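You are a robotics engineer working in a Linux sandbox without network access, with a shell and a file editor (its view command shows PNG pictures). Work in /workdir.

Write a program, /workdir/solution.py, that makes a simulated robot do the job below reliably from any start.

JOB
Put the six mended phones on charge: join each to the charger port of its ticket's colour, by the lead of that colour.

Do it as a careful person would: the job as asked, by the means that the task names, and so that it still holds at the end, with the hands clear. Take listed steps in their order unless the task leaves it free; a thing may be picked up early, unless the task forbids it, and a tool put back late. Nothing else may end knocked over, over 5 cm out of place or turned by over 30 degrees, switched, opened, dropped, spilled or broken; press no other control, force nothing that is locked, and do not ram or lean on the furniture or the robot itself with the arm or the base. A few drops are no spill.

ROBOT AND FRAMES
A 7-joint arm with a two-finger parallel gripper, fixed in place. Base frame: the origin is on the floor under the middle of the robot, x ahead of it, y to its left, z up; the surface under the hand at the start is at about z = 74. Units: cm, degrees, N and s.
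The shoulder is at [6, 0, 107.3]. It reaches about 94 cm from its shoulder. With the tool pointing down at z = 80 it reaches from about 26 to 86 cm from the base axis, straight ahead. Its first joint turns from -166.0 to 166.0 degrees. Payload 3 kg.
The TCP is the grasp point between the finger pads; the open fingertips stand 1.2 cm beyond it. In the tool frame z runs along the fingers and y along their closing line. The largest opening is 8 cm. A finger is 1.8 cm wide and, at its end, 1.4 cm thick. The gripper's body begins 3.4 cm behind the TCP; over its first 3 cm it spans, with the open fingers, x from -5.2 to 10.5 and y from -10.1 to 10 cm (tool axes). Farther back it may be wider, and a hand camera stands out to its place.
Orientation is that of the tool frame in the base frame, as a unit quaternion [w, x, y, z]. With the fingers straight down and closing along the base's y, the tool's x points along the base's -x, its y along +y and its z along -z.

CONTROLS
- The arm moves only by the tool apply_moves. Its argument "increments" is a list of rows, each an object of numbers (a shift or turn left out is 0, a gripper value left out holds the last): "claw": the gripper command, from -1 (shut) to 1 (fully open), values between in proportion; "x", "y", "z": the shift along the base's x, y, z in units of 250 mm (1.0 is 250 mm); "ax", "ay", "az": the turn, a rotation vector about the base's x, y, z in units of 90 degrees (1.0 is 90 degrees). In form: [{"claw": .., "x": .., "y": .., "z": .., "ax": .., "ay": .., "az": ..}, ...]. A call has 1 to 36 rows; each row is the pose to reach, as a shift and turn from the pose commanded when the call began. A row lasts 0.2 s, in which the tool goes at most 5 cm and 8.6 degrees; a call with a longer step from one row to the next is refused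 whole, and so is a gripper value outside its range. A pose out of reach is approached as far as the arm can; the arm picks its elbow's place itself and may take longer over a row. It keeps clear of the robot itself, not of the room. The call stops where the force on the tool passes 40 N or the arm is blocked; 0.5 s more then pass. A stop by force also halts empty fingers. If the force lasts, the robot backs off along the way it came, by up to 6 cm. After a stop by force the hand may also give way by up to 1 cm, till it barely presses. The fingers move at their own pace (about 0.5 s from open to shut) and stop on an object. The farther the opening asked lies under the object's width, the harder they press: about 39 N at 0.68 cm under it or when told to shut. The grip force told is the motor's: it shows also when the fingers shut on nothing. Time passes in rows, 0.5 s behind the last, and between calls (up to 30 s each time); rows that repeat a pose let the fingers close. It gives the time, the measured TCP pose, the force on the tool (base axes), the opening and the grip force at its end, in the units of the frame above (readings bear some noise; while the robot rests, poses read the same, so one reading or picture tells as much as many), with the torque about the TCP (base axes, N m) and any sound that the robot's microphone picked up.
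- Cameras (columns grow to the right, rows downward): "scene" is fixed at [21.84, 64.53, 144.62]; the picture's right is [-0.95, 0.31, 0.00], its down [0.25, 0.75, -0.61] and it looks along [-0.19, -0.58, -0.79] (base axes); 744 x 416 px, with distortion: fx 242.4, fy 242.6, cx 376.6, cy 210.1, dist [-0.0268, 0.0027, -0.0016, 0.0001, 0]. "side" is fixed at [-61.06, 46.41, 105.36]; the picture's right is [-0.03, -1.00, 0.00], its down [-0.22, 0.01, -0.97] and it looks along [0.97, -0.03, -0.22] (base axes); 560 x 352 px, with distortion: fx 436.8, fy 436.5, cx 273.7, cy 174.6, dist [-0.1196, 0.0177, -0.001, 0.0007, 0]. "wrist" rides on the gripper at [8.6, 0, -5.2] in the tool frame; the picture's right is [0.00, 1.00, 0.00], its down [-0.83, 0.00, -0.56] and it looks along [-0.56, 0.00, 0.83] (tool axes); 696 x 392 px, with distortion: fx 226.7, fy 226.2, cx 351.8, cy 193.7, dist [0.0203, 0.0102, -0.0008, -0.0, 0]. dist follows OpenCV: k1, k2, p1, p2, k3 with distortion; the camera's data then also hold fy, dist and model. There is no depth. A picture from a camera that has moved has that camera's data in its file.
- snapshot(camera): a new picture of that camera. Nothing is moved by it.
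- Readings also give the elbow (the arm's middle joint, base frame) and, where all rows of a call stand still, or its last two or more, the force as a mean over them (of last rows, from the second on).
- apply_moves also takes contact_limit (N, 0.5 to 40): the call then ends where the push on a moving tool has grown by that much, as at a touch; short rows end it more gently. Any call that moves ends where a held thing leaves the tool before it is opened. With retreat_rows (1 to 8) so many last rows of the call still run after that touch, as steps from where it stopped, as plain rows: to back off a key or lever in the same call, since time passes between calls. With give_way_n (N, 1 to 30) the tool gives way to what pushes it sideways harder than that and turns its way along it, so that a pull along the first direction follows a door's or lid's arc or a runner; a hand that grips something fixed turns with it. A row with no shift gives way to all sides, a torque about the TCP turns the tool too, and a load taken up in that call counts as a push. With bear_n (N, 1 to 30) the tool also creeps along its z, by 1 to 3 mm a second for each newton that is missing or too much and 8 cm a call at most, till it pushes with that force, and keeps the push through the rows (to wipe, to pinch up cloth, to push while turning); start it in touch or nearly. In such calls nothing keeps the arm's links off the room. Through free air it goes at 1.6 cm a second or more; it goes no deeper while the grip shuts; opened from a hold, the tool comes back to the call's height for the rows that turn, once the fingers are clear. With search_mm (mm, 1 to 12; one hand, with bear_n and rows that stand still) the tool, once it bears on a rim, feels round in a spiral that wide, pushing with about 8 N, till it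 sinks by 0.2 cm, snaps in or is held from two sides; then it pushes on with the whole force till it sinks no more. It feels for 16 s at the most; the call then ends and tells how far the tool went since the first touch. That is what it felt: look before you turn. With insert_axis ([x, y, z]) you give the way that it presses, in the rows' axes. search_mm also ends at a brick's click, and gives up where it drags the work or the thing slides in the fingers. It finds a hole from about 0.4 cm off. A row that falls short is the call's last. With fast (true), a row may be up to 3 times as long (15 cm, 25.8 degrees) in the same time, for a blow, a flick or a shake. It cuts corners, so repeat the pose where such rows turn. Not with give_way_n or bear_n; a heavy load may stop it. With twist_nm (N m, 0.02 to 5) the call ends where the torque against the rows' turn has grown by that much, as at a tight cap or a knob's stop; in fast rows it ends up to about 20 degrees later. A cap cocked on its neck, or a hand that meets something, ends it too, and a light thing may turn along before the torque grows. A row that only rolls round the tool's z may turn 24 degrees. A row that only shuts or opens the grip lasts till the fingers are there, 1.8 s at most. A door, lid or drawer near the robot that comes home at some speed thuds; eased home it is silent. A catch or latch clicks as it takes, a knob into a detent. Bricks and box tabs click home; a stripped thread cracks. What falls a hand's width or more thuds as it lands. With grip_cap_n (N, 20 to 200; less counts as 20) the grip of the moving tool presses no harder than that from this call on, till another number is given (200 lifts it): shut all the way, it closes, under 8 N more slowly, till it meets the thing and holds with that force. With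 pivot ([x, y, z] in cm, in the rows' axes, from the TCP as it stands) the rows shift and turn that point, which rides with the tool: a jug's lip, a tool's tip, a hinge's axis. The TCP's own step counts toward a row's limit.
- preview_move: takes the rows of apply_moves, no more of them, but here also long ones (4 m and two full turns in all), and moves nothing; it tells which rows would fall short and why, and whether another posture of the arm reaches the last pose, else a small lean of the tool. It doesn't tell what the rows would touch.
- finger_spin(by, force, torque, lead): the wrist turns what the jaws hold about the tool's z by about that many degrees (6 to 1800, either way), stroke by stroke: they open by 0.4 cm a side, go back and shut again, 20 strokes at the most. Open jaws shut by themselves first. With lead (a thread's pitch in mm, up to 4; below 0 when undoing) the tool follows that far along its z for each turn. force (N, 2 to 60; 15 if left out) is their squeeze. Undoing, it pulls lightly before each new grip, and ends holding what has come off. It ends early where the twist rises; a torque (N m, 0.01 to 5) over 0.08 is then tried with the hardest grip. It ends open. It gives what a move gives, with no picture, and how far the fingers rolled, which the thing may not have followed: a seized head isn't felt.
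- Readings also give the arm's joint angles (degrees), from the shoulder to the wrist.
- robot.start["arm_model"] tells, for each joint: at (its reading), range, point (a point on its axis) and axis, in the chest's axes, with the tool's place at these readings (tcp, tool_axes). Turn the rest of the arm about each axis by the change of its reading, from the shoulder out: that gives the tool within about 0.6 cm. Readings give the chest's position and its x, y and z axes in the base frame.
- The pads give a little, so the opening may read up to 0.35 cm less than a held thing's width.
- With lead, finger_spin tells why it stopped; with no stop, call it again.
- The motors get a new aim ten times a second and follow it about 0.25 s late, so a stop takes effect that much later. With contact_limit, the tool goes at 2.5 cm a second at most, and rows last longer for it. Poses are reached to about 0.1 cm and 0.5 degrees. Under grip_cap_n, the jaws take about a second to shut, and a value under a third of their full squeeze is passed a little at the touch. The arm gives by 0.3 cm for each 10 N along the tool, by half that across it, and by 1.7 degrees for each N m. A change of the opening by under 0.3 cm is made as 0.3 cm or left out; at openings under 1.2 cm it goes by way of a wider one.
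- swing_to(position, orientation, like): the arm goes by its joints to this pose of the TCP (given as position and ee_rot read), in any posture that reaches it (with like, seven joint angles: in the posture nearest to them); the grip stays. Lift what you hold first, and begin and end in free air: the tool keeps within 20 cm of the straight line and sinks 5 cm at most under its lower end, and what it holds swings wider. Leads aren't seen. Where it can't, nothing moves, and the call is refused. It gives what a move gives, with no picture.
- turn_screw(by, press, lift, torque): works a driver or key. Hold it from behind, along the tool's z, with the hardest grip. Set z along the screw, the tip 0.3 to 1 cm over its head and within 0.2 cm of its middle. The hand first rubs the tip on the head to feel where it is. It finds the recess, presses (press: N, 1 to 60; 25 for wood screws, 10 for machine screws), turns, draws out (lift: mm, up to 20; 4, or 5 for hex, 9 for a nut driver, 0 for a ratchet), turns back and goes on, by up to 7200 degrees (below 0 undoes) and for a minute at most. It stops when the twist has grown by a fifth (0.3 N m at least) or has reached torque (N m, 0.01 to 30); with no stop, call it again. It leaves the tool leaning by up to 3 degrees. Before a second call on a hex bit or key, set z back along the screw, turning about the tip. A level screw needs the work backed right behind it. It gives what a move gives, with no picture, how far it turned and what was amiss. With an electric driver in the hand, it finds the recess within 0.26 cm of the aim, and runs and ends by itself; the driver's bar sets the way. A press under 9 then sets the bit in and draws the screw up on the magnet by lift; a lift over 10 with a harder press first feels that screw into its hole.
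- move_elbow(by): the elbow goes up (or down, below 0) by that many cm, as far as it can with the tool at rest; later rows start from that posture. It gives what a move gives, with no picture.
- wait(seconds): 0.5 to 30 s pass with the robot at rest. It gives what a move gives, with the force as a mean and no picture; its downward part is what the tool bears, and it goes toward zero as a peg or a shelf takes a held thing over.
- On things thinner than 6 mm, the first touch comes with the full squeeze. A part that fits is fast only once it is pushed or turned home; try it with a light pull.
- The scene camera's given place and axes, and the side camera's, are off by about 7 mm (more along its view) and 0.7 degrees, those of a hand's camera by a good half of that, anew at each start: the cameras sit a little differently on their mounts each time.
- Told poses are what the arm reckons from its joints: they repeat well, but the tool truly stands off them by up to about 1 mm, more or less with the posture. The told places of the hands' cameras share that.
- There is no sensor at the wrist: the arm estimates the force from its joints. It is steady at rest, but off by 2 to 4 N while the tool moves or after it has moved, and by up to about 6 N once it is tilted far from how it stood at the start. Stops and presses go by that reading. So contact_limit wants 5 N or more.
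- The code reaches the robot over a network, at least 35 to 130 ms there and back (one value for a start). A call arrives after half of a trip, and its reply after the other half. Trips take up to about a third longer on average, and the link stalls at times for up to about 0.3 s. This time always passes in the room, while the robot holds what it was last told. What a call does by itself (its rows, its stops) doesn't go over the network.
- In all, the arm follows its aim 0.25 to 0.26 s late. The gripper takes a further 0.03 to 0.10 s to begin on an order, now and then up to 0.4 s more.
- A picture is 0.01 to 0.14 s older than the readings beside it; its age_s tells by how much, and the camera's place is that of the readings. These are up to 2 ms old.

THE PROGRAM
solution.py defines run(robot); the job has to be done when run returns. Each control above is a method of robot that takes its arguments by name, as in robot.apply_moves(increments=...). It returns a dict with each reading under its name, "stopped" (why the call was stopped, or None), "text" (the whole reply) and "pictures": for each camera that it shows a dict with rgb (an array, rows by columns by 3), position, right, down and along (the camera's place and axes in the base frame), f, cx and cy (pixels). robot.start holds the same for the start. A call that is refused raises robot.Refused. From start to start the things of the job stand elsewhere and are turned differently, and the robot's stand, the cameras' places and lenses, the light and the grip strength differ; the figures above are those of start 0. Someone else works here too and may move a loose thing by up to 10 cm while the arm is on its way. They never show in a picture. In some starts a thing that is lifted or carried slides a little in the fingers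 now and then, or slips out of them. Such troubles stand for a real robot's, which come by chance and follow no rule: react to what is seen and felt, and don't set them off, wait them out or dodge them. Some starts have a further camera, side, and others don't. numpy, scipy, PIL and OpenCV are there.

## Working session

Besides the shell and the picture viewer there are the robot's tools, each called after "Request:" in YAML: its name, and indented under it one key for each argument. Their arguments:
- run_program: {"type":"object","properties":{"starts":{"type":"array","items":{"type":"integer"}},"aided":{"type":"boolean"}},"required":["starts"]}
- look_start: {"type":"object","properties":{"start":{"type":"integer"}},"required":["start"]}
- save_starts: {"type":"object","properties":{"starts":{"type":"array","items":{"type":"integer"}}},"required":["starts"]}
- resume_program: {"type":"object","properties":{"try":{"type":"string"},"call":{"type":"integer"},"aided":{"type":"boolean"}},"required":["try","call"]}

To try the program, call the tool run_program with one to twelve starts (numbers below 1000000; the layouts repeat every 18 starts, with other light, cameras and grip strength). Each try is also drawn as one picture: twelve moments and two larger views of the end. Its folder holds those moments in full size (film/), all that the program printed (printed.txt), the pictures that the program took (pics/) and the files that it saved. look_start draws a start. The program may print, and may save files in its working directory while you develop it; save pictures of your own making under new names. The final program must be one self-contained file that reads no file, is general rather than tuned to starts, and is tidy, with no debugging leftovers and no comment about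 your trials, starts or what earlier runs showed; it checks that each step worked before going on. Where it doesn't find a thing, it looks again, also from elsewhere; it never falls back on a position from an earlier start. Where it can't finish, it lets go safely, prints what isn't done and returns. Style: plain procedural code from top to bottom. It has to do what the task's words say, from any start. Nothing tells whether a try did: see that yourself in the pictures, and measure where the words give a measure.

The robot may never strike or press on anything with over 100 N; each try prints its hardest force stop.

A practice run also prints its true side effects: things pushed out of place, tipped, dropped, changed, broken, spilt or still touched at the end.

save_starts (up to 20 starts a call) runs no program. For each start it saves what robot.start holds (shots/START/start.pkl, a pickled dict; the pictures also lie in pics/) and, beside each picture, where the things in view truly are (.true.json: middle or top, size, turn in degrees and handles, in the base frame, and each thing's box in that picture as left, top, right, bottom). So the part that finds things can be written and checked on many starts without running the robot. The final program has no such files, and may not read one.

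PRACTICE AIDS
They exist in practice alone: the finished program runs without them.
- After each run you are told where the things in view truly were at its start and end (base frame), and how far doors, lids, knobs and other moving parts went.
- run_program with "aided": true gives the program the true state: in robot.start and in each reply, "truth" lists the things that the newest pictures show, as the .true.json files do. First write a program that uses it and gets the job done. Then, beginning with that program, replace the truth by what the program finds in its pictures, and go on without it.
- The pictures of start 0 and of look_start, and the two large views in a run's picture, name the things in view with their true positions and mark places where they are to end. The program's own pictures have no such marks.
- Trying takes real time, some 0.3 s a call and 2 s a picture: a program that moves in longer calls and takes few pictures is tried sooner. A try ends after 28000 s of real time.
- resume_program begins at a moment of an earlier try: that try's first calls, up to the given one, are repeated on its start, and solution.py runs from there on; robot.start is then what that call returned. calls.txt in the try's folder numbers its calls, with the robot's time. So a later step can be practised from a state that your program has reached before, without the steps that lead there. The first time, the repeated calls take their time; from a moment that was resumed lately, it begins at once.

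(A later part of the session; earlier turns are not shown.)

```bash
cd /workdir && cat src/p2.py src/p3.py; cat lq.sh; cat mk.sh
```

```text
# ---------------------------------------------------------------- charger and phones

def port_y(index):
    return (index - 2.5) * PORT_PITCH


def label_corners(index):
    """The corners of a port's two colour labels, the one on top and the one over the socket."""
    top, front = TOP_LABEL, FRONT_LABEL
    return np.vstack([
        rectangle([top["x"], port_y(index), top["z"]], [top["length"], 0, 0], [0, top["width"], 0]),
        rectangle([0, port_y(index), front["z"]], [0, 0, front["height"]], [0, front["width"], 0])])


def ticket_corners(x, y, yaw):
    """The corners of the ticket of a phone whose socket is at x, y."""
    corners = rectangle([TICKET["x"], 0, TICKET["z"]], [TICKET["length"], 0, 0], [0, TICKET["width"], 0])
    return apply(pose([x, y, 0], yaw), corners)


def find_charger(view):
    """Look for six labels of different colours in a row on a dark box; give its pose and their colours."""
    blobs = []
    for colour in range(len(COLOURS)):
        mask = cv2.morphologyEx((view["label"] == colour).astype(np.uint8), cv2.MORPH_CLOSE, np.ones((3, 3)))
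        _, _, stats, middles = cv2.connectedComponentsWithStats(mask)
        blobs += [(colour, stat[4], *on_plane(view, middle, TOP_LABEL["z"])[0])
                  for stat, middle in zip(stats[1:], middles[1:]) if stat[4] >= 15]
    blobs = np.array(blobs).reshape(-1, 5)
    robot_place = np.linalg.inv(state["frame"])[:3, 3]
    best, best_size = None, 0.0
    for right, left in itertools.permutations(blobs[:, 2:], 2):
        if not 0.85 < np.linalg.norm(left - right) / (5 * PORT_PITCH) < 1.15:
            continue
        middle = (left + right) / 2
        charger = pose([middle[0], middle[1], 0], np.degrees(np.arctan2(right[0] - left[0], left[1] - right[1])))
        charger = charger @ pose([-TOP_LABEL["x"], 0, 0])
        gaps = np.linalg.norm(np.linspace(right, left, 6)[:, None] - blobs[:, 2:], axis=2)
        row = blobs[gaps.argmin(1)]
        if (middle - robot_place) @ charger[:3, 0] < 0 or gaps.min(1).max() > 1.0 or len(set(row[:, 0])) < 6:
            continue
        lid = apply(charger, grid(np.array([4.2, 4.8]), np.linspace(-8, 8, 17), TOP_LABEL["z"]))
        if np.median(sample(view["grey"], project(view, lid), 1.0)) < 0.5 and row[:, 1].sum() > best_size:
            best, best_size = (charger, row[:, 0].astype(int).tolist()), row[:, 1].sum()
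    return best


def find_tickets(views):
    """The rough place along the rack of the ticket of each colour."""
    xs, ys = np.arange(0.0, 9.0, 0.1), np.arange(-45.0, 45.0, 0.1)
    size = (round(TICKET["width"] * 10), round(TICKET["length"] * 10))
    charger = list(itertools.product([-0.5, 5.0], [-3.2 * PORT_PITCH, 3.2 * PORT_PITCH], [3.0, 5.0]))
    labels = []
    for view in views:
        label = view["label"].copy()
        cv2.fillConvexPoly(label, cv2.convexHull(project(view, charger).astype(np.int32)), -1)
        labels.append(sample(label, project(view, grid(xs, ys, TICKET["z"])), -1, smooth=False))
    tickets = {}
    for colour in range(len(COLOURS)):
        cover = np.max([cv2.blur(np.float32(label == colour), size, borderType=cv2.BORDER_CONSTANT)
                        for label in labels], 0)
        i, j = np.unravel_index(cover.argmax(), cover.shape)
        if cover[i, j] > 0.22:
            tickets[colour] = [xs[i] - TICKET["x"], ys[j], 0.0]
    return tickets


def calibrate(views, tickets):
    """Fit the camera's mount, the work frame and the phones to the labels and tickets."""
    phones = sorted(tickets)
    labels = np.vstack([label_corners(index) for index in range(6)])
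    channels = list(np.repeat(state["ports"], 2)) + phones
    shapes = [(np.arange(4) + 4 * i, channel, True) for i, channel in enumerate(channels)]

    def model(values, view):
        rack = np.vstack([labels] + [ticket_corners(*phone) for phone in values[9:].reshape(-1, 3)])
        rack = apply(pose([values[6], values[7], 0], values[8]), rack)
        return project(view, rack, camera_of(view) @ pose(values[:3], *values[3:6]))

    start = np.concatenate([np.zeros(9)] + [tickets[colour] for colour in phones])
    spread = [0.5] * 3 + [0.7] * 3 + [1.0, 1.0, 2.0] + [0.5, 0.5, 0.5] * len(phones)
    values, support = fit(model, shapes, views, start, spread, [9, 7, 5, 3, 2, 2])
    state["mount"] = state["mount"] @ pose(values[:3], *values[3:6])
    state["frame"] = state["frame"] @ pose([values[6], values[7], 0], values[8])
    state["phones"] = dict(zip(phones, values[9:].reshape(-1, 3)))
    state["span"] = np.abs(values[10::3]).max()
    state["wall"] = -state["span"] - WALL_ROOM
    return support


def search_for_charger():
    """Turn the hand's camera about, from the start's place and then from higher up, till it shows the charger."""
    here = hand()[:3, 3]
    ahead = bearing(hand())
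    for height, turn in itertools.product([26.0, 36.0], [-15, -50, 20, 55, -85]):
        place = here * min(1.0, 44.0 / np.hypot(here[0], here[1]))
        move(pose([place[0], place[1], height], ahead + turn), opening=8.0)
        found = find_charger(look())
        if found:
            return found
    return None


def survey_rack():
    """Find the charger and the phones and set the work frame on them."""
    found = search_for_charger()
    if not found:
        return False
    state["frame"] = state["frame"] @ found[0]
    move(pose([-7, 0, 16], 0, 12))
    views = [look()]
    found = find_charger(views[0]) or (np.eye(4), found[1])
    state["frame"] = state["frame"] @ found[0]
    state["ports"] = found[1]
    for shift in ([0, 0, 0], [-3, 4, 5], [-3, -4, 8]):
        for place, yaw, pitch in [([-8, -22, 14], 0, 5), ([-3, 0, 7], -50, 0), ([-3, 0, 7], 50, 0), ([-8, 22, 14], 0, 5)]:
            views.append(look_from(pose(np.add(place, shift), yaw, pitch)))
        tickets = find_tickets(views)
        if len(tickets) == len(COLOURS):
            break
    if tickets:
        support = calibrate(views, tickets)
        log('support', support.round(2), state["mount"][:3, 3].round(2), np.array(list(state["phones"].values()))[:, 1].round(2))
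    return bool(tickets)


def socket_pose(colour, kind):
    """The pose of a plug of this kind when it is home in its socket."""
    x, y, yaw = (0.0, port_y(state["ports"].index(colour)), 0.0) if kind == "wide" else state["phones"][colour]
    return pose([x, y, PLUGS[kind]["socket_z"]], yaw) @ pose([-PLUGS[kind]["length"] / 2, 0, 0])


def sight_socket(colour, kind, view):
    """The socket's pose as this view shows it, by the labels or the ticket over it."""
    if kind == "wide":
        corners, channels = np.vstack([label_corners(index) for index in range(6)]), np.repeat(state["ports"], 2)
    else:
        corners, channels = ticket_corners(*state["phones"][colour]), [colour]
    shapes = [(np.arange(4) + 4 * i, channel, True) for i, channel in enumerate(channels)]
    shift, support = fit(lambda values, seen: project(seen, corners + values), shapes, [view],
                         np.zeros(3), [0.1, 0.15, 0.03], [5, 3, 2])
    log('  socket', shift.round(2), support.round(2))
    return pose(shift * (support[0] > 0.3)) @ socket_pose(colour, kind)


# ---------------------------------------------------------------- plugs

def prism(back, front, width, height, chamfer):
    section = [(width / 2, height / 2 - chamfer), (width / 2 - chamfer, height / 2)]
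    return np.array([(x, y * side, z * level) for x in (back, front) for y, z in section
                     for side in (-1, 1) for level in (-1, 1)])


def plug_corners(kind):
    """Sixteen corners of a plug's body, then sixteen of the sleeve behind it."""
    size = PLUGS[kind]
    back = -size["length"] / 2
    return np.vstack([prism(back, -back, size["width"], size["height"], 0.09),
                      prism(back - RELIEF_LENGTH, back, RELIEF_WIDTH, RELIEF_WIDTH, 0.145)])


def plug_parts(kind, margin=0.0):
    """The corners of a plug's body, of its sleeve and of the start of its cable."""
    corners = plug_corners(kind)
    back = corners[:, 0].min()
    parts = [corners[:16], corners[16:], prism(back - 0.5, back, CABLE_WIDTH, CABLE_WIDTH, 0.1)]
    return [part + margin * np.sign(part - part.mean(0)) for part in parts]


def without(view, plugs, margin):
    """The view with these plugs blotted out."""
    label = view["label"].copy()
    for plug in plugs:
        for part in plug_parts(plug["kind"], margin):
            pixels = project(view, apply(plug["pose"], part)).round().astype(np.int32)
            cv2.fillConvexPoly(label, cv2.convexHull(pixels), UNSEEN)
    return dict(view, label=label)


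def seated_plugs():
    return [dict(colour=colour, kind=kind, pose=socket_pose(colour, kind)) for colour, kind in sorted(state["home"])]


def labels_at(view, points):
    """The colour that the view shows at each point, or BARE, or UNSEEN."""
    label = view["label"].astype(np.float32)
    label[FINGER_ROW:] = UNSEEN
    seen = sample(label, project(view, points), UNSEEN, smooth=False)
    eye, x, z = camera_of(view)[:3, 3], points[..., 0], points[..., 2]
    behind_rack = (eye[0] > 0) & (z * (eye[0] - x) - x * (eye[2] - z) < RACK_HEIGHT * (eye[0] - x))
    seen[(x > 0) | behind_rack] = UNSEEN
    return seen


def plug_template(kind, placed, eye, centre):
    """The cells round centre that a plug so placed covers as seen from eye, and the cells beside them."""
    inside = np.zeros((81, 81), np.uint8)
    for part in plug_parts(kind):
        points = apply(placed, part)
        points = eye + (points - eye) * ((centre[2] - eye[2]) / (points[:, 2] - eye[2]))[:, None]
        cells = ((points - centre)[:, 1::-1] / CELL + 40) * 16
        cv2.fillConvexPoly(inside, cv2.convexHull(cells.round().astype(np.int32)), 1, shift=4)
    inside = inside.astype(np.float32)
    inside = (inside + cv2.erode(inside, np.ones((3, 3)))) / 2
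    return inside, cv2.dilate(inside, np.ones((9, 9))) - inside


def match_plugs(view, colour, low, high):
    """For each thick blob of a colour between the corners low and high: the best pose of each kind of plug on it."""
    xs, ys = np.arange(low[0] - 5, high[0] + 5, CELL), np.arange(low[1] - 5, high[1] + 5, CELL)
    label = labels_at(without(view, [it for it in seated_plugs() if it["colour"] == colour], 0.25), grid(xs, ys, 0.4))
    own, bare = np.float32(label == colour), np.float32(label == BARE)
    thick = cv2.GaussianBlur(own, (0, 0), 4.0) - 0.7 * cv2.blur(own, (61, 61))
    inner, eye, blobs = thick[50:-50, 50:-50], camera_of(view)[:3, 3], []
    while len(blobs) < 5 and inner.max() > 0.42:
        i, j = np.add(np.unravel_index(inner.argmax(), inner.shape), 50)
        cv2.circle(thick, (int(j), int(i)), 13, 0.0, -1)
        centre, patch = np.array([xs[i], ys[j], 0.4]), np.s_[i - 50:i + 51, j - 50:j + 51]
        doubt = 0.15 * sum(np.linalg.norm(place - centre[:2]) < 1.5 for place in state["mistaken"][colour])
        best = {}
        for kind, roll, yaw in itertools.product(PLUGS, (0, 90), range(0, 360, 10)):
            placed = pose([xs[i], ys[j], PLUGS[kind]["width" if roll else "height"] / 2], yaw, 0, roll)
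            inside, beside = plug_template(kind, placed, eye, centre)
            score = (cv2.matchTemplate(own[patch], inside - 0.5 * beside, cv2.TM_CCORR)
                     - cv2.matchTemplate(bare[patch], inside, cv2.TM_CCORR)) / inside.sum() - 0.08 * bool(roll)
            if kind not in best or score.max() > best[kind]["score"]:
                placed[:2, 3] += np.subtract(np.unravel_index(score.argmax(), score.shape), 10) * CELL
                best[kind] = dict(colour=colour, kind=kind, pose=placed, score=score.max(), doubt=doubt)
        blobs.append(best)
    return blobs


def assign_plugs(blobs, kinds):
    """Choose a different blob for each of the kinds so that they fit best; leave out those that fit badly."""
    options = [[None] + [blob[kind] for blob in blobs if blob[kind]["score"] > 0.3] for kind in kinds]
    best, best_score = [], 0.0
    for choice in itertools.product(*options):
        chosen = [plug for plug in choice if plug]
        apart = len(chosen) < 2 or np.linalg.norm((chosen[0]["pose"] - chosen[1]["pose"])[:2, 3]) > 1.2
        score = sum(max(plug["score"] - plug["doubt"], 0.01) for plug in chosen)
        if apart and score > best_score:
            best, best_score = chosen, score
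    return best


def fit_plug(colour, kind, placed, views, spread, reaches):
    """Shift and turn a plug's pose, along and about its own axes, onto its outline in the views."""
    corners = plug_corners(kind)
    shapes = [(np.arange(16), colour, True), (np.arange(16, 32), colour, True)]

    def model(values, view):
        return project(view, apply(placed @ pose(values[:3], *values[3:]), corners))

    values, support = fit(model, shapes, views, np.zeros(6), spread, reaches)
    return placed @ pose(values[:3], *values[3:]), support


cd /workdir; python lg.py "$@" | grep -v -E '^[0-9]+ [WS][a-z]+ / [0-9]+ \[[^|]*\|OK [0-9]+N gap[-0-9.]+$' | sed -E 's/\|pinch \[[^]]*\] [0-9.]+ spot/|/' | grep -v -E '^[0-9]+ LAY [a-z]+ [-0-9.]+ [01]\.[0-9] w[0-9]+ \| \[[^]]*\] [-0-9.]+ off [012]\.[0-9] c [01]\.[0-9] [-0-9.]+$' | cut -c1-${W:-260}
cd /workdir; cat src/p1.py src/p2.py src/p3.py src/p4.py src/p6.py src/p5.py src/dev.py > solution.py; python -c "import solution"
```

Request:
run_program:
  starts: [63,55,58]

```text
start 63: the program ran to its end; ended at 1480 s after 1086 calls; force stops 0; side effects: none; picture: runs/026_start63/film.png
truly, at the start (base frame, cm): yellow lead middle [12.0, 41.5, 74.2]; wide yellow plug middle [22.2, 48.6, 74.4], turned -67.0 degrees; slim yellow plug middle [24.2, 43.8, 74.3], turned -67.0 degrees; red lead middle [-7.9, 66.8, 74.2]; wide red plug middle [2.9, 73.0, 74.4], turned -72.0 degrees; slim red plug middle [4.5, 68.0, 74.3], turned -72.0 degrees; green lead middle [30.2, 19.2, 74.4]; wide green plug middle [34.6, 31.3, 74.4], turned -33.0 degrees; slim green plug middle [39.2, 27.3, 74.3], turned -31.0 degrees; purple lead middle [1.2, 48.8, 74.2]; wide purple plug middle [7.8, 59.3, 74.4], turned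 -44.0 degrees; slim purple plug middle [11.5, 55.6, 74.3], turned -44.0 degrees; orange lead middle [30.8, 16.6, 74.3]; wide orange plug middle [40.9, 23.8, 74.5], turned -59.0 degrees; slim orange plug middle [42.9, 19.0, 74.3], turned -63.0 degrees; blue lead middle [28.9, 31.5, 74.2]
truly, at the end (base frame, cm): yellow lead middle [14.6, 59.2, 76.2]; wide yellow plug middle [30.9, 54.3, 76.4], turned -45.0 degrees; slim yellow plug middle [9.4, 75.8, 76.6], turned -36.0 degrees; red lead middle [13.4, 57.1, 75.0]; wide red plug middle [26.3, 58.7, 76.4], turned -48.0 degrees; slim red plug middle [15.4, 69.8, 76.6], turned -39.0 degrees; green lead middle [20.0, 51.1, 75.2]; wide green plug middle [33.0, 51.9, 76.3], turned -43.0 degrees; slim green plug middle [21.4, 63.8, 76.6], turned -42.0 degrees; purple lead middle [32.6, 35.8, 75.0]; wide purple plug middle [37.4, 47.6, 76.4], turned -42.0 degrees; slim purple plug middle [42.6, 42.6, 76.6], turned -45.0 degrees; orange lead middle [31.6, 39.9, 75.1]; wide orange plug middle [28.6, 56.5, 76.4], turned -47.0 degrees; slim orange plug middle [48.6, 36.6, 76.6], turned -50.0 degrees; blue lead middle [37.5, 33.9, 75.4]
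home 12 t 1480.3

start 55: the program ran to its end; ended at 1376 s after 1024 calls; force stops 0; side effects: none; picture: runs/026_start55/film.png
truly, at the start (base frame, cm): yellow lead middle [16.6, 45.6, 74.2]; wide yellow plug middle [27.2, 52.0, 74.4], turned -68.0 degrees; slim yellow plug middle [29.0, 47.1, 74.3], turned -72.0 degrees; red lead middle [1.9, 49.4, 74.1]; wide red plug middle [5.2, 61.2, 74.4], turned -26.0 degrees; slim red plug middle [9.9, 59.0, 74.3], turned -29.0 degrees; green lead middle [33.7, 26.9, 74.2]; wide green plug middle [42.1, 36.1, 74.4], turned -55.0 degrees; slim green plug middle [45.1, 31.8, 74.3], turned -55.0 degrees; purple lead middle [10.5, 51.0, 74.3]; wide purple plug middle [19.3, 59.8, 74.4], turned -51.0 degrees; slim purple plug middle [21.7, 55.9, 74.3], turned -57.0 degrees; orange lead middle [43.4, 25.8, 74.2]; wide orange plug middle [51.4, 35.8, 74.4], turned -60.0 degrees; slim orange plug middle [54.0, 31.3, 74.3], turned -60.0 degrees; blue lead middle [34.1, 35.0, 74.2]
truly, at the end (base frame, cm): yellow lead middle [21.3, 59.1, 76.1]; wide yellow plug middle [37.8, 54.2, 76.4], turned -45.0 degrees; slim yellow plug middle [16.4, 75.8, 76.6], turned -37.0 degrees; red lead middle [20.6, 57.0, 75.2]; wide red plug middle [33.5, 58.7, 76.4], turned -45.0 degrees; slim red plug middle [22.4, 69.9, 76.6], turned -43.0 degrees; green lead middle [26.2, 50.7, 75.6]; wide green plug middle [40.2, 52.0, 76.4], turned -41.0 degrees; slim green plug middle [28.5, 63.9, 76.6], turned 135.0 degrees; purple lead middle [38.5, 36.9, 75.1]; wide purple plug middle [44.6, 47.6, 76.4], turned -41.0 degrees; slim purple plug middle [49.7, 42.7, 76.6], turned -45.0 degrees; orange lead middle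 [39.1, 39.5, 75.0]; wide orange plug middle [35.7, 56.5, 76.4], turned -47.0 degrees; slim orange plug middle [55.7, 36.7, 76.6], turned -50.0 degrees; blue lead middle [44.7, 33.7, 75.4]
home 12 t 1375.9

start 58: the program ran to its end; ended at 1184 s after 1015 calls; force stops 0; side effects: none; picture: runs/026_start58/film.png
truly, at the start (base frame, cm): yellow lead middle [12.0, 52.0, 74.4]; wide yellow plug middle [22.6, 58.5, 74.4], turned -71.0 degrees; slim yellow plug middle [24.3, 53.7, 74.3], turned -72.0 degrees; red lead middle [-3.9, 57.8, 74.2]; wide red plug middle [-1.3, 70.0, 74.4], turned -24.0 degrees; slim red plug middle [3.4, 67.8, 74.3], turned -24.0 degrees; green lead middle [25.1, 33.8, 74.2]; wide green plug middle [35.5, 40.6, 74.4], turned -68.0 degrees; slim green plug middle [37.5, 35.3, 74.3], turned -64.0 degrees; purple lead middle [11.1, 53.8, 74.3]; wide purple plug middle [13.1, 66.4, 74.4], turned -25.0 degrees; slim purple plug middle [17.8, 63.8, 74.4], turned -19.0 degrees; orange lead middle [35.9, 32.2, 74.3]; wide orange plug middle [40.8, 42.5, 74.4], turned -50.0 degrees; slim orange plug middle [47.1, 39.8, 74.3], turned -49.0 degrees; blue lead middle [22.1, 47.8, 74.2]
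truly, at the end (base frame, cm): yellow lead middle [14.2, 66.5, 76.1]; wide yellow plug middle [30.8, 61.3, 76.4], turned -45.0 degrees; slim yellow plug middle [9.3, 83.1, 76.6], turned -44.0 degrees; red lead middle [13.8, 63.8, 75.0]; wide red plug middle [26.4, 65.8, 76.4], turned -47.0 degrees; slim red plug middle [15.5, 76.8, 76.6], turned -35.0 degrees; green lead middle [19.9, 57.8, 75.1]; wide green plug middle [33.0, 59.2, 76.4], turned -49.0 degrees; slim green plug middle [21.5, 70.7, 76.6], turned -36.0 degrees; purple lead middle [31.5, 43.7, 75.1]; wide purple plug middle [37.5, 54.6, 76.4], turned -41.0 degrees; slim purple plug middle [42.6, 49.7, 76.6], turned -46.0 degrees; orange lead middle [31.5, 46.9, 75.0]; wide orange plug middle [28.7, 63.5, 76.4], turned -45.0 degrees; slim orange plug middle [48.5, 43.7, 76.6], turned -51.0 degrees; blue lead middle [38.0, 40.2, 75.3]
home 12 t 1183.9
```

```bash
cd /workdir && cp -r src old/src_026 && W=230 sh lq.sh 026_start63 026_start55 026_start58
```

```text
== 026_start63
2 LAY green 32.5 0.1 w28 | [-26.5 -26] -173.0 off 10.1 c 5.0 DRAG
3 LAY green 32.5 0.1 w35 | [-25.8 -25] -174.0 off 2.8 c 2.3 90.0
4 Sgreen / 9 [-14.7 23 0.3] [-10 0 0] w42 |P7.51 e-2.75 h-0.91 |DP[0.3 0.3 0.4 0.4 0.4 0.5 0.6 0.6 0.7 0.7 0.8 0.8 0.9 0.9 1.0 1.2 1.2 1.6 2.5 7.1] 5.5 |drag [-18.7 23.9] [-3 2.6 -0] 0.1
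6 Sgreen / 8 [-14.2 25.2 0.6] [70 0 90] w59 |I z0.75 p1 r92 s0.92 |G0.63 |put down [-7 16.2 0] |rolled 38 |UW 36 47
7 Sgreen / 9 [-5.8 17.7 0.6] [40 0 90] w66 |I z0.71 p4 r96 s0.87 |G0.63 |put down [-15 10 0] |rolled -38
11 LAY purple -32.5 0.1 w97 | [-32.1 15.8] 173.0 off 4.3 c 0.5 90.0
15 Wblue / 4 [-9.8 -28.4 0.4] [10 0 0] w127 |P9.34 e-2.25 h-0.8 |DP[1.1 1.1 1.4 2.3 2.4 2.5 4.6 5.3 6.6 10.0 10.9 14.7 15.2 17.1 19.8 20.5 21.1 21.2 21.5 21.6] 7.3 |drag [-21.4 -28.7] [-0.6 4 -0] 0.3
20 Wyellow / 1 [-10.1 39.8 0.4] [10 0 0] w167 |STOP[-2.6 1.61 2.6] |landed 0.0 0.0 [0.05 0.06 0.38] |OK 12N gap0.02
== 026_start55
1 Sgreen / 12 [-8.6 33.9 0.3] [0 0 0] w21 |P24.56 e3.0 h-0.3 |DP[0.8 0.8 0.8 0.8 0.8 0.9 0.9 1.0 1.0 1.0 1.0 1.1 1.1 1.2 1.2 4.1 12.1 25.5 43.7 56.8] 22.6 |drag [-16.7 33.4] [-5.9 -1.1 -0] 0.0
2 Wgreen / 12 [-11.9 35.6 0.4] [0 0 0] w30 |P1.47 e1.0 h-0.2 |OK 16N gap0.08
4 LAY red 32.0 0.1 w46 | [-32.1 25.1] 7.0 off 8.5 c 0.5 DRAG
14 Sred / 4 [-11.8 24.1 0.3] [20 0 0] w122 |P0.91 e-1.75 h-0.91 |OK 10N gap-0.04
16 LAY yellow 32.5 0.1 w138 | [-30.7 14.4] 60.0 off 0.8 c 0.2 90.0 |STOP[-30.63 14.26 0.04]
== 026_start58
```

View /workdir/runs/026_start63/film.png

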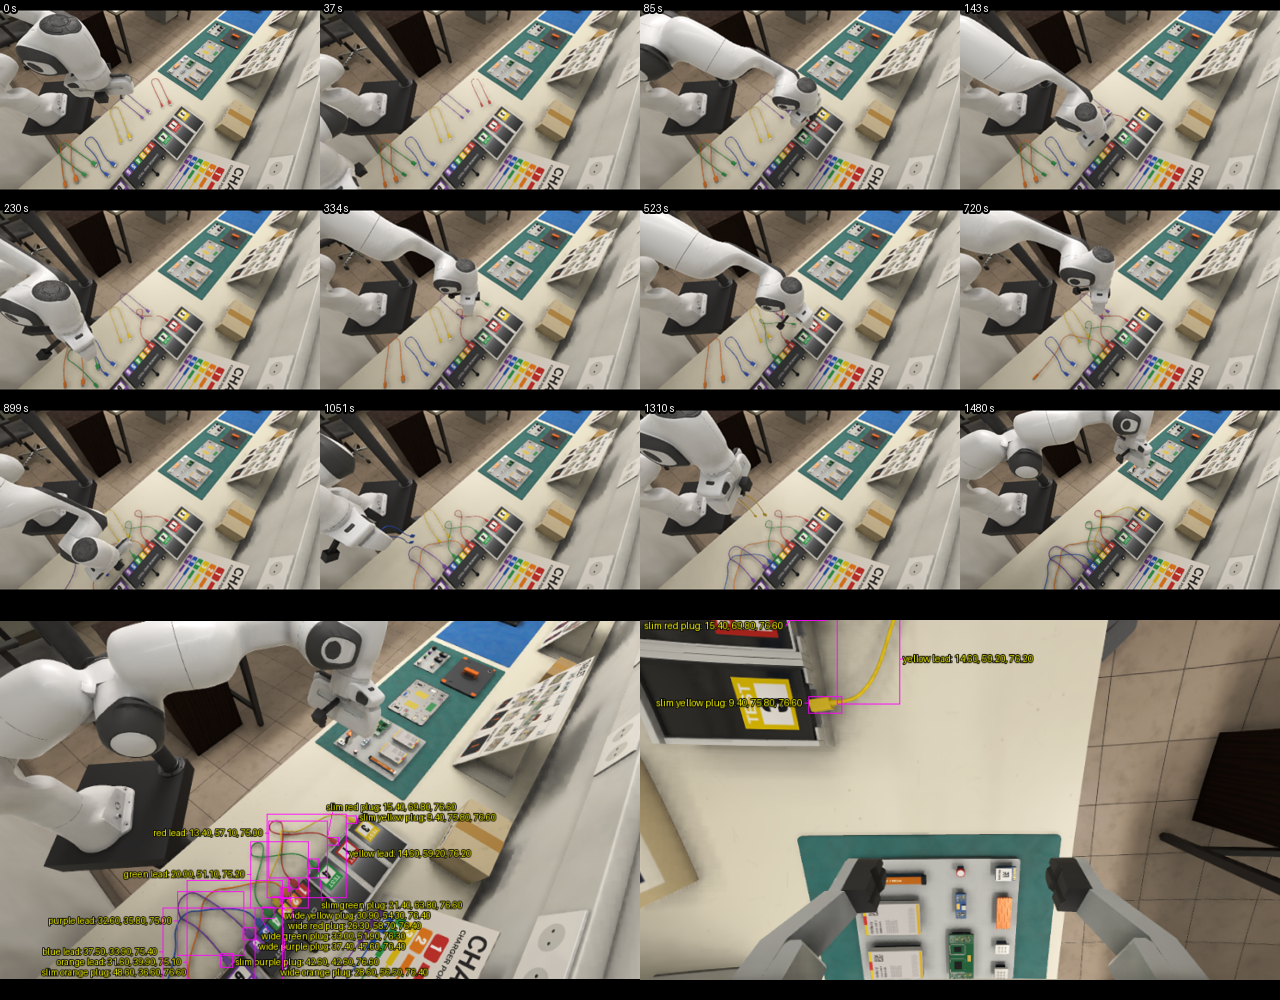

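```bash
cd /workdir && grep -h -A2 ' pinch' runs/026_start*/log.txt | grep grip | cut -c1-70 | head -30; grep -c . runs/026_start58/log.txt; grep -B6 -A6 'STOP' runs/026_start55/log.txt | cut -c1-220; grep -h -B3 -A3 'left the tool' runs/026_start*/calls.txt | head
```

```text
  grip 0.22 [-32.5  -13.75   0.51] [0.4 0.1 1.3] [w16] [w17] [w18] [w1
  grip 0.22 [-3.211e+01  2.503e+01  2.000e-02] [-0.3 -0.5 -0.2] [w48] 
  grip 0.24 [-26.52 -21.63   0.06] [0.4 0.2 0.2] [w55] [w56] [w57] [w5
  grip 0.22 [-31.92  19.31   0.08] [-0.1  0.1  0.1] [w78] [w79] [w80] 
  grip 0.24 [-26.71  -9.09   0.04] [0.7 0.4 0.7] [w101] [w102] [w103] 
  grip 0.29 [-30.67  14.32   0.13] [ 0.7 -1.2  0.1] [w140] [w141] [w14
  grip 0.29 [-32.26  -8.93   0.15] [-1.1  0.8 -0.6] [w30] [w31] [w32] 
  grip 0.29 [-26.77 -25.52   0.13] [-0.7  0.7 -0.4] [w53] [w54] [w55] 
  grip 0.25 [-29.28  12.21   0.1 ] [-0.7  0.   1. ] [w76] [w77] [w78] 
  grip 0.29 [-28.83   6.95   0.11] [ 0.  -0.6  1. ] [w99] [w100] [w101
  grip 0.29 [-25.87   0.24   0.08] [ 0.2  1.3 -1.4] [w122] [w123] [w12
  grip 0.27 [-26.42 -25.96   0.24] [ 0.5 -0.6 -0.8] [w30] [w31] [w32] 
  grip 0.27 [-25.73 -24.92   0.2 ] [ 0.1 -1.1 -1. ] [w37] [w38] [w39] 
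  grip 0.26 [-32.13  15.81   0.04] [ 1.7 -0.3 -0.5] [w99] [w100] [w101
  grip 0.24 [-27.78 -11.84   0.55] [ 0.8  0.  -2. ] [w122] [w123] [w12
  grip 0.27 [-31.93   7.05   0.06] [-0.6  0.6  0.1] [w154] [w155] [w15
131
  held [0.28 0.   0.24] [0.  3.2 0. ] -> [0.25 0.02 0.17] [ 0.3  0.9 -0.8] [0.74] cov 0.0 1.47
  socket [ 0.05 -0.    0.  ] [0.85]
  push True [ 0.2 -0.5  1.7] [-0.14  0.01 -0.04] -0.77:0.81:[1,0,1] -0.62:0.74:[3,-1,1] -0.47:0.61:[5,-1,0] -0.32:0.56:[6,-1,-1] -0.17:0.45:[9,1,-1] -0.02:0.25:[9,0,-1] 0.13:0.14:[10,1,-2] [w133] [w134] [w135] [w136] [w1
  costs {'y': 0.0}
16 LAY yellow 32.5 0.1 t 1185.6 [w138] [w139]
  pinch [-31.   14.3] 0.5 spot [-30.7  14.4] 60.0 off 0.8 c 0.2 90.0
  STOP stopped in row 8: the force on the tool changed by as much as was asked; the commanded pose now lies on the row's line, as far along as the tool got [-30.63  14.26   0.04] [-30.56  14.32   0.1 ] [ 1.3 -0.4  1.2]
  grip 0.29 [-30.67  14.32   0.13] [ 0.7 -1.2  0.1] [w140] [w141] [w142] [w143] [w144]
  costs {'y': -29.5}
17 slim yellow plug of 2 [-9.4 29.4  0.3] [10.  0.  0.] t 1248.9 [w145] [w146]
  inspect [-9.47 29.41  0.32] [ 7. -1.  1.] [0.92 0.92] 0.8 [1.85, 1.5, 1.8, 1.87, 1.85]
  plan {'cost': 0.0, 'hold': -0.3, 'opening': 2.09, 'entry': -0.3, 'gap': 2.09, 'side': 0.0, 'squeeze': 200.0, 'draw_back': -0.0} way 1.0
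  grip 1.12 [-9.86 29.28  0.13] [ 0.2 -1.2 -0.5] [w147]
```

Request:
run_program:
  starts: [61,62,64,65,67,68]

```text
start 61: the program ran to its end; ended at 1694 s after 1530 calls; force stops 0; side effects: none; picture: runs/027_start61/film.png
truly, at the start (base frame, cm): yellow lead middle [19.7, 51.7, 74.2]; wide yellow plug middle [20.2, 64.2, 74.4], turned -14.0 degrees; slim yellow plug middle [25.2, 62.8, 74.3], turned -14.0 degrees; red lead middle [-3.8, 54.3, 74.1]; wide red plug middle [2.2, 65.4, 74.4], turned -40.0 degrees; slim red plug middle [5.6, 61.9, 74.4], turned -38.0 degrees; green lead middle [28.2, 31.3, 74.2]; wide green plug middle [34.0, 42.1, 74.4], turned -48.0 degrees; slim green plug middle [38.3, 38.9, 74.3], turned -42.0 degrees; purple lead middle [6.1, 63.7, 74.2]; wide purple plug middle [13.0, 74.0, 74.4], turned -45.0 degrees; slim purple plug middle [16.5, 70.2, 74.3], turned -45.0 degrees; orange lead middle [34.0, 18.1, 74.1]; wide orange plug middle [38.8, 29.6, 74.4], turned -34.0 degrees; slim orange plug middle [43.0, 26.7, 74.3], turned -34.0 degrees; blue lead middle [29.8, 40.0, 74.3]
truly, at the end (base frame, cm): yellow lead middle [14.2, 66.3, 76.1]; wide yellow plug middle [30.8, 61.3, 76.5], turned -46.0 degrees; slim yellow plug middle [9.3, 83.0, 76.6], turned -41.0 degrees; red lead middle [13.4, 64.3, 75.1]; wide red plug middle [26.4, 65.7, 76.4], turned -47.0 degrees; slim red plug middle [15.4, 76.9, 76.6], turned -41.0 degrees; green lead middle [24.4, 55.9, 76.0]; wide green plug middle [33.1, 59.0, 76.3], turned -41.0 degrees; slim green plug middle [21.6, 70.6, 76.6], turned -36.0 degrees; purple lead middle [32.3, 43.0, 75.0]; wide purple plug middle [37.4, 54.6, 76.4], turned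 -41.0 degrees; slim purple plug middle [42.6, 49.6, 76.6], turned -42.0 degrees; orange lead middle [31.8, 46.9, 75.0]; wide orange plug middle [28.6, 63.5, 76.3], turned -47.0 degrees; slim orange plug middle [48.5, 43.7, 76.6], turned -54.0 degrees; blue lead middle [37.1, 41.2, 75.1]
home 12 t 1694.2

start 62: the program ran to its end; ended at 1331 s after 1116 calls; force stops 0; side effects: none; picture: runs/027_start62/film.png
truly, at the start (base frame, cm): yellow lead middle [12.0, 53.9, 74.2]; wide yellow plug middle [22.8, 60.3, 74.4], turned -66.0 degrees; slim yellow plug middle [24.2, 55.2, 74.3], turned -68.0 degrees; red lead middle [0.5, 64.3, 74.2]; wide red plug middle [2.4, 76.6, 74.4], turned -21.0 degrees; slim red plug middle [7.3, 74.7, 74.3], turned -21.0 degrees; green lead middle [25.1, 32.1, 74.3]; wide green plug middle [30.7, 43.2, 74.4], turned -39.0 degrees; slim green plug middle [34.7, 39.9, 74.3], turned -39.0 degrees; purple lead middle [5.4, 55.0, 74.3]; wide purple plug middle [8.1, 68.6, 74.4], turned -19.0 degrees; slim purple plug middle [12.4, 63.4, 74.4], turned -14.0 degrees; orange lead middle [38.9, 23.1, 74.2]; wide orange plug middle [45.3, 33.8, 74.4], turned -43.0 degrees; slim orange plug middle [49.1, 30.2, 74.3], turned -43.0 degrees; blue lead middle [30.0, 40.7, 74.2]
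truly, at the end (base frame, cm): yellow lead middle [14.5, 66.5, 76.3]; wide yellow plug middle [30.8, 61.4, 76.5], turned -47.0 degrees; slim yellow plug middle [9.3, 82.9, 76.6], turned -37.0 degrees; red lead middle [13.6, 64.0, 75.1]; wide red plug middle [26.5, 65.8, 76.4], turned -46.0 degrees; slim red plug middle [15.4, 76.8, 76.6], turned -39.0 degrees; green lead middle [19.5, 58.7, 75.3]; wide green plug middle [33.0, 59.2, 76.4], turned -49.0 degrees; slim green plug middle [21.4, 70.9, 76.6], turned -43.0 degrees; purple lead middle [32.0, 43.4, 75.1]; wide purple plug middle [37.5, 54.7, 76.4], turned -41.0 degrees; slim purple plug middle [42.6, 49.7, 76.6], turned -44.0 degrees; orange lead middle [31.4, 46.8, 75.0]; wide orange plug middle [28.4, 63.3, 76.4], turned -45.0 degrees; slim orange plug middle [48.5, 43.7, 76.6], turned -52.0 degrees; blue lead middle [37.9, 40.4, 75.4]
home 12 t 1330.7

start 64: the program ran to its end; ended at 1387 s after 1025 calls; force stops 0; side effects: none; picture: runs/027_start64/film.png
truly, at the start (base frame, cm): yellow lead middle [38.2, 45.7, 74.3]; wide yellow plug middle [44.8, 56.1, 74.4], turned -41.0 degrees; slim yellow plug middle [48.5, 52.6, 74.3], turned -45.0 degrees; red lead middle [17.5, 59.7, 74.2]; wide red plug middle [24.3, 70.1, 74.4], turned -45.0 degrees; slim red plug middle [27.9, 66.3, 74.3], turned -45.0 degrees; green lead middle [48.2, 29.8, 74.2]; wide green plug middle [57.4, 38.1, 74.4], turned -60.0 degrees; slim green plug middle [60.0, 33.6, 74.3], turned -60.0 degrees; purple lead middle [32.7, 46.3, 74.3]; wide purple plug middle [33.2, 58.8, 74.4], turned -15.0 degrees; slim purple plug middle [38.0, 57.4, 74.4], turned -16.0 degrees; orange lead middle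 [56.3, 11.2, 74.2]; wide orange plug middle [57.5, 23.6, 74.4], turned -17.0 degrees; slim orange plug middle [62.5, 22.0, 74.3], turned -17.0 degrees; blue lead middle [37.9, 36.0, 74.2]
truly, at the end (base frame, cm): yellow lead middle [35.5, 59.2, 76.1]; wide yellow plug middle [52.1, 54.3, 76.4], turned -46.0 degrees; slim yellow plug middle [30.5, 75.9, 76.6], turned -39.0 degrees; red lead middle [34.7, 56.9, 75.0]; wide red plug middle [47.6, 58.7, 76.4], turned -48.0 degrees; slim red plug middle [36.7, 69.7, 76.6], turned -37.0 degrees; green lead middle [41.3, 50.5, 75.1]; wide green plug middle [54.1, 52.1, 76.3], turned -50.0 degrees; slim green plug middle [42.7, 63.7, 76.6], turned -38.0 degrees; purple lead middle [52.7, 36.7, 75.1]; wide purple plug middle [58.7, 47.6, 76.4], turned -41.0 degrees; slim purple plug middle [63.8, 42.5, 76.6], turned -45.0 degrees; orange lead middle [52.9, 39.6, 75.1]; wide orange plug middle [49.9, 56.4, 76.3], turned -44.0 degrees; slim orange plug middle [69.9, 36.6, 76.6], turned -47.0 degrees; blue lead middle [59.2, 33.2, 75.3]
home 12 t 1386.5

start 65: the program ran to its end; ended at 1233 s after 959 calls; force stops 1, the hardest at 40 N; side effects: none; picture: runs/027_start65/film.png
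truly, at the start (base frame, cm): yellow lead middle [30.6, 44.0, 74.2]; wide yellow plug middle [32.9, 55.1, 74.4], turned -6.0 degrees; slim yellow plug middle [38.1, 54.5, 74.3], turned -6.0 degrees; red lead middle [6.3, 50.7, 74.0]; wide red plug middle [12.9, 61.2, 74.4], turned -44.0 degrees; slim red plug middle [16.6, 57.5, 74.3], turned -44.0 degrees; green lead middle [41.1, 24.4, 74.2]; wide green plug middle [45.8, 35.9, 74.4], turned -34.0 degrees; slim green plug middle [50.1, 32.9, 74.3], turned -34.0 degrees; purple lead middle [14.0, 57.4, 74.3]; wide purple plug middle [23.0, 66.6, 74.4], turned -68.0 degrees; slim purple plug middle [24.9, 61.7, 74.3], turned -68.0 degrees; orange lead middle [53.7, 21.1, 74.2]; wide orange plug middle [61.4, 30.8, 74.4], turned -51.0 degrees; slim orange plug middle [64.7, 26.8, 74.3], turned -51.0 degrees; blue lead middle [32.1, 35.9, 74.2]
truly, at the end (base frame, cm): yellow lead middle [25.4, 62.7, 76.2]; wide yellow plug middle [41.5, 57.8, 76.4], turned -45.0 degrees; slim yellow plug middle [20.0, 79.3, 76.6], turned -37.0 degrees; red lead middle [24.2, 60.4, 75.1]; wide red plug middle [37.0, 62.2, 76.4], turned -46.0 degrees; slim red plug middle [26.0, 73.3, 76.6], turned -39.0 degrees; green lead middle [30.8, 54.5, 74.9]; wide green plug middle [43.7, 55.5, 76.3], turned -41.0 degrees; slim green plug middle [32.0, 67.3, 76.6], turned -42.0 degrees; purple lead middle [43.9, 38.9, 75.1]; wide purple plug middle [48.1, 51.2, 76.4], turned -41.0 degrees; slim purple plug middle [53.2, 46.2, 76.6], turned -46.0 degrees; orange lead middle [42.2, 43.4, 75.0]; wide orange plug middle [39.1, 60.0, 76.3], turned -48.0 degrees; slim orange plug middle [59.1, 40.2, 76.6], turned -52.0 degrees; blue lead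 middle [48.6, 36.7, 75.4]
home 12 t 1233.1

start 67: the program ran to its end; ended at 1236 s after 942 calls; force stops 0; side effects: none; picture: runs/027_start67/film.png
truly, at the start (base frame, cm): yellow lead middle [25.6, 39.1, 74.3]; wide yellow plug middle [29.7, 50.9, 74.4], turned -32.0 degrees; slim yellow plug middle [33.8, 48.2, 74.3], turned -31.0 degrees; red lead middle [5.4, 51.9, 74.2]; wide red plug middle [12.7, 62.0, 74.4], turned -48.0 degrees; slim red plug middle [16.2, 58.1, 74.3], turned -48.0 degrees; green lead middle [44.1, 25.1, 74.2]; wide green plug middle [48.6, 36.6, 74.4], turned -34.0 degrees; slim green plug middle [52.9, 33.7, 74.3], turned -34.0 degrees; purple lead middle [19.3, 48.9, 74.2]; wide purple plug middle [21.3, 61.2, 74.4], turned -21.0 degrees; slim purple plug middle [26.1, 59.3, 74.3], turned -21.0 degrees; orange lead middle [47.3, 16.4, 74.2]; wide orange plug middle [54.3, 26.6, 74.4], turned -47.0 degrees; slim orange plug middle [57.9, 22.9, 74.3], turned -47.0 degrees; blue lead middle [25.5, 38.1, 74.3]
truly, at the end (base frame, cm): yellow lead middle [21.4, 59.2, 76.1]; wide yellow plug middle [37.9, 54.2, 76.4], turned -45.0 degrees; slim yellow plug middle [16.4, 75.8, 76.6], turned -37.0 degrees; red lead middle [20.4, 57.4, 75.0]; wide red plug middle [33.4, 58.7, 76.4], turned -49.0 degrees; slim red plug middle [22.5, 69.7, 76.6], turned -36.0 degrees; green lead middle [27.1, 50.8, 75.1]; wide green plug middle [40.0, 52.2, 76.4], turned -49.0 degrees; slim green plug middle [28.5, 63.8, 76.6], turned -42.0 degrees; purple lead middle [38.4, 36.8, 75.1]; wide purple plug middle [44.6, 47.6, 76.4], turned -41.0 degrees; slim purple plug middle [49.6, 42.6, 76.6], turned -45.0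 degrees; orange lead middle [38.5, 39.9, 75.1]; wide orange plug middle [35.7, 56.5, 76.4], turned -46.0 degrees; slim orange plug middle [55.6, 36.7, 76.6], turned -54.0 degrees; blue lead middle [45.0, 33.1, 75.4]
home 12 t 1235.5

start 68: the program ran to its end; ended at 1229 s after 945 calls; force stops 0; side effects: none; picture: runs/027_start68/film.png
truly, at the start (base frame, cm): yellow lead middle [21.5, 50.0, 74.2]; wide yellow plug middle [29.7, 59.4, 74.4], turned -53.0 degrees; slim yellow plug middle [32.8, 55.2, 74.3], turned -53.0 degrees; red lead middle [2.4, 66.3, 74.2]; wide red plug middle [9.9, 76.2, 74.4], turned -49.0 degrees; slim red plug middle [13.3, 72.3, 74.3], turned -49.0 degrees; green lead middle [39.1, 32.1, 74.2]; wide green plug middle [47.1, 41.7, 74.4], turned -52.0 degrees; slim green plug middle [50.2, 37.6, 74.3], turned -52.0 degrees; purple lead middle [11.6, 60.5, 74.2]; wide purple plug middle [20.0, 69.7, 74.4], turned -54.0 degrees; slim purple plug middle [23.0, 65.5, 74.3], turned -54.0 degrees; orange lead middle [47.2, 28.6, 74.2]; wide orange plug middle [57.7, 35.2, 74.4], turned -70.0 degrees; slim orange plug middle [59.5, 30.3, 74.3], turned -70.0 degrees; blue lead middle [30.8, 38.4, 74.2]
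truly, at the end (base frame, cm): yellow lead middle [21.5, 66.3, 76.1]; wide yellow plug middle [37.9, 61.4, 76.4], turned -45.0 degrees; slim yellow plug middle [16.4, 82.8, 76.6], turned -36.0 degrees; red lead middle [20.6, 64.2, 75.1]; wide red plug middle [33.5, 65.8, 76.4], turned -46.0 degrees; slim red plug middle [22.4, 77.0, 76.6], turned -44.0 degrees; green lead middle [27.0, 57.8, 75.1]; wide green plug middle [40.0, 59.2, 76.4], turned -49.0 degrees; slim green plug middle [28.6, 70.7, 76.6], turned -37.0 degrees; purple lead middle [38.4, 43.9, 75.1]; wide purple plug middle [44.5, 54.8, 76.4], turned -43.0 degrees; slim purple plug middle [49.6, 49.7, 76.6], turned -45.0 degrees; orange lead middle [38.8, 46.8, 75.1]; wide orange plug middle [35.7, 63.5, 76.3], turned -45.0 degrees; slim orange plug middle [55.8, 43.7, 76.6], turned -46.0 degrees; blue lead middle [45.0, 40.2, 75.4]
home 12 t 1228.6
```

```bash
cd /workdir && W=230 sh lq.sh 027_start61 027_start62 027_start64 027_start65 027_start67 027_start68; grep -n -B4 -A4 '40 N' runs/027_start65/log.txt | cut -c1-250
```

```text
== 027_start61
0 LAY red 33.0 0.2 w12 | [-31.7 18.2] -175.0 off 9.5 c 0.5 DRAG |UW -35 -35
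9 LAY green 32.0 0.1 w81 | [-32 -16.3] 35.0 off 2.0 c 0.4 90.0 |UW 36 36
12 LAY blue -32.0 0.1 w104 |no pinch [-24.6 2 0.2]
13 LAY blue -32.0 0.1 w111 |no pinch [-24.6 2 0.2]
14 LAY blue -32.0 0.1 w118 |no pinch [-24.6 2 0.2]
15 LAY blue -32.0 0.1 w125 |no pinch [-24.7 2 0.2]
16 LAY yellow 32.0 0.1 w132 |no pinch [-23.9 -2.5 0.2]
17 LAY yellow 32.0 0.1 w139 |no pinch [-23.9 -2.4 0.2]
18 Sblue / 4 [-7.3 0.4 0.3] [30 0 0] w146 |P15.58 e2.5 h-0.3 |DP[18.6 18.8 19.9 21.5 22.2 23.4 24.4 25.2 26.3 27.1 28.6 29.3 29.7 30.1 35.9 38.2 48.0 50.6 54.8 56.0] 13.6 |OK 8N gap-0.08
19 Wblue / 3 [-1.3 -17.8 0.4] [-80 0 0] w156 |P261.79 e-2.75 h-0.8 |DP[0.8 1.0 2.6 2.8 7.6 12.8 13.4 15.5 15.6 16.2 16.7 17.0 17.2 17.9 26.1 54.2 104.4 163.4 225.6 280.0] 259.8 |drag [-6.2 -7.5] [-2.8 -2.8 -0] 3.7 |STOP[-6.41 -7.7
20 Wblue / 3 [-1.2 -17.7 0.4] [-80 0 0] w165 |I z0.38 p0 r2 s0.59 |P278.5 e-2.75 h-0.8 |DP[0.8 2.0 4.0 4.1 11.0 15.1 15.4 15.7 16.4 18.1 18.2 18.3 19.5 20.9 33.2 68.4 123.4 185.4 247.0 301.2] 276.5 |drag [-6.3 -7.5] [-1.5 5.8 -0] 
21 Wblue / 3 [-1.3 -15.7 0.4] [-80 0 0] w174 |I z0.41 p-0 r1 s0.48 |P255.0 e-2.75 h-0.8 |DP[7.0 7.7 11.9 15.2 15.8 15.8 16.7 16.9 17.1 18.2 20.9 22.5 23.2 26.8 27.1 34.6 38.1 63.7 99.7 155.7] 253.0 |drag [-6.2 -6.3] [-4.1 -4.4 -0]
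22 LAY blue -20.2 0.1 w183 | [-11.8 -10.2] 77.0 off 6.3 c 2.9 90.0 |DRAW
23 Wblue / 3 [-13.9 -4.2 0.8] [-150 0 90] w190 |UW 29 51 |I z0.58 p4 r1 s0.68 |P14.06 e-2.75 h-0.2 |DP[4.3 6.0 7.9 15.7 16.3 16.5 16.7 16.9 17.1 17.1 18.8 22.0 27.5 28.1 28.3 28.9 35.1 38.3 39.5 42.7] 12.1 |drag [-20 -12.3] [1.1 -
24 Wblue / 3 [-17.2 -8.1 0.4] [60 0 0] w201 |I z0.65 p4 r-12 s0.85 |P6.18 e-1.75 h-0.2 |DP[1.0 1.0 1.1 1.1 1.2 2.2 14.1 14.5 18.1 23.6 23.6 27.2 27.8 31.0 35.5 44.4 47.6 51.1 51.5 54.2] 4.2 |drag [-23.1 -17.4] [3.8 -4.7 -0] 0.3
25 Wblue / 3 [-17.3 -11 0.4] [70 0 0] w210 |I z0.74 p5 r-0 s0.89 |P2.3 e2.25 h-0.2 |OK 14N gap0.11
28 Wyellow / 1 [-7.9 36.1 0.4] [-10 0 0] w233 |STOP[-2.77 1.54 2.63] |landed 0.0 0.0 [-0.06 -0.03 0.41] |OK 12N gap0.05
== 027_start62
0 Worange / 12 [-10.5 -28.2 0.4] [0 0 0] w12 |H dx0.00 dz-0.02 p-4 r0 s0.86 c0.0 g1.52 w |OK 10N gap0.1
7 LAY green 32.0 0.1 w67 | [-32.2 -18.3] 177.0 off 4.1 c 0.5 90.0
12 Wyellow / 3 [-8.1 37.4 0.4] [0 0 0] w105 |STOP[-2.77 1.62 2.62] |FAIL 32N gap0.39 |FAIL 33N gap0.29 |FAIL 32N gap0.21 |put down [-15.2 21.4 0]
13 Wyellow / 3 [-14.3 20.5 0.4] [-60 0 0] w115 |I z0.52 p8 r2 s0.79 REV |put down [-8 27 0]
14 Wyellow / 3 [-7 26.6 0.4] [-40 0 0] w122 |I z0.61 p12 r1 s0.86 |FAIL 23N gap0.87 |STOP[-2.51 1.59 2.25] |landed 0.0 0.0 [-0.06 0.04 0.33] |STOP[-3.48 0.94 1.89] |OK 13N gap0.12
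== 027_start64
5 LAY orange -32.0 0.1 w56 | [-32.3 -30.6] 29.0 off 8.2 c 2.1 DRAG
6 LAY yellow 32.0 0.1 w63 | [-26.3 5.4] 89.0 off 0.1 c 3.1 90.0 |STOP[-26.13 5.46 0.38]
10 LAY yellow 32.0 0.1 w93 | [-26.3 5.4] 89.0 off 0.3 c 3.3 90.0 |STOP[-26.13 5.41 0.34]
12 Wyellow / 4 [-8 36.4 0.4] [-10 0 0] w108 |STOP[-2.57 1.58 2.69] |landed 0.0 0.0 [0.01 0.02 0.53] |OK 12N gap0.01
== 027_start65
0 LAY green 32.5 0.1 w15 | [-32.2 -25.4] 163.0 off 3.0 c 0.4 90.0
3 LAY red 32.5 0.1 w38 | [-32.2 18.7] 180.0 off 9.8 c 0.5 DRAG
10 Wblue / 6 [-9.3 -29.8 0.4] [-10 0 0] w91 |STOP!8: the force on the tool passed[-9.56 -29.77 0.19] |OK 15N gap0.05
16 Wyellow / 1 [-6.2 34.3 0.4] [0 0 0] w138 |P3.94 e2.75 h-0.2
17 Wyellow / 1 [-6 34.4 0.4] [0 0 0] w145 |P0.96 e0.25 h-0.2 |H dx0.38 dz0.01 p-1 r0 s0.77 c0.0 g1.51 w |STOP[-3.05 1.59 2.77] |landed 0.0 0.0 [-0.07 0.03 0.5] |OK 13N gap-0.06
== 027_start67
0 LAY red 32.0 0.1 w19 | [-32.1 20.6] 175.0 off 4.5 c 0.6 90.0
== 027_start68
12 Wyellow / 3 [-9.3 38 0.4] [0 0 0] w107 |STOP[-2.73 1.69 2.63] |landed 0.0 0.0 [-0.05 0.11 0.36] |OK 25N gap-0.01
71-  costs {'r': 0.5, 'y': 8.8, 'b': -29.4}
72-10 wide blue plug of 6 [ -9.3 -29.8   0.4] [-10.   0.   0.] t 735.9 [w91] [w92]
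73-  inspect [ -9.34 -29.8    0.39] [-12.  -2.   2.] [0.91 0.91] 0.88 [1.82, 1.34, 1.82, 1.69, 1.82]
74-  plan {'cost': 0.0, 'hold': -0.2, 'opening': 2.47, 'entry': -0.2, 'gap': 2.47, 'side': 0.0, 'squeeze': 200.0, 'draw_back': -0.0} way 1.0
75:  STOP stopped in row 8: the force on the tool passed its limit at 40 N (the readings are from after the stop); the commanded pose is now the measured one [ -9.56 -29.77   0.19] [ -9.54 -29.76   0.17] [-1.6 -1.8  0.1]
76-  grip 1.51 [ -9.56 -29.78   0.17] [-1.5 -1.8  0.1] [w93]
77-  held [0.24 0.   0.2 ] [0.  3.2 0. ] -> [0.33 0.02 0.16] [-0.2  3.8 -0.1] [0.75] cov 0.0 1.51
78-  socket [-0.01  0.07  0.02] [0.75]
79-  push True [-0.5 -1.1  0.6] [-0.05 -0.02 -0.04] -0.77:0.76:[2,0,0] -0.62:0.64:[4,0,-1] -0.47:0.58:[8,0,-1] -0.32:0.46:[9,0,-2] -0.17:0.4:[12,1,-3] -0.02:0.35:[15,1,-4] 0.13:0.05:[11,0,-2] [w94] [w95] [w96] [w97] [w98]
```

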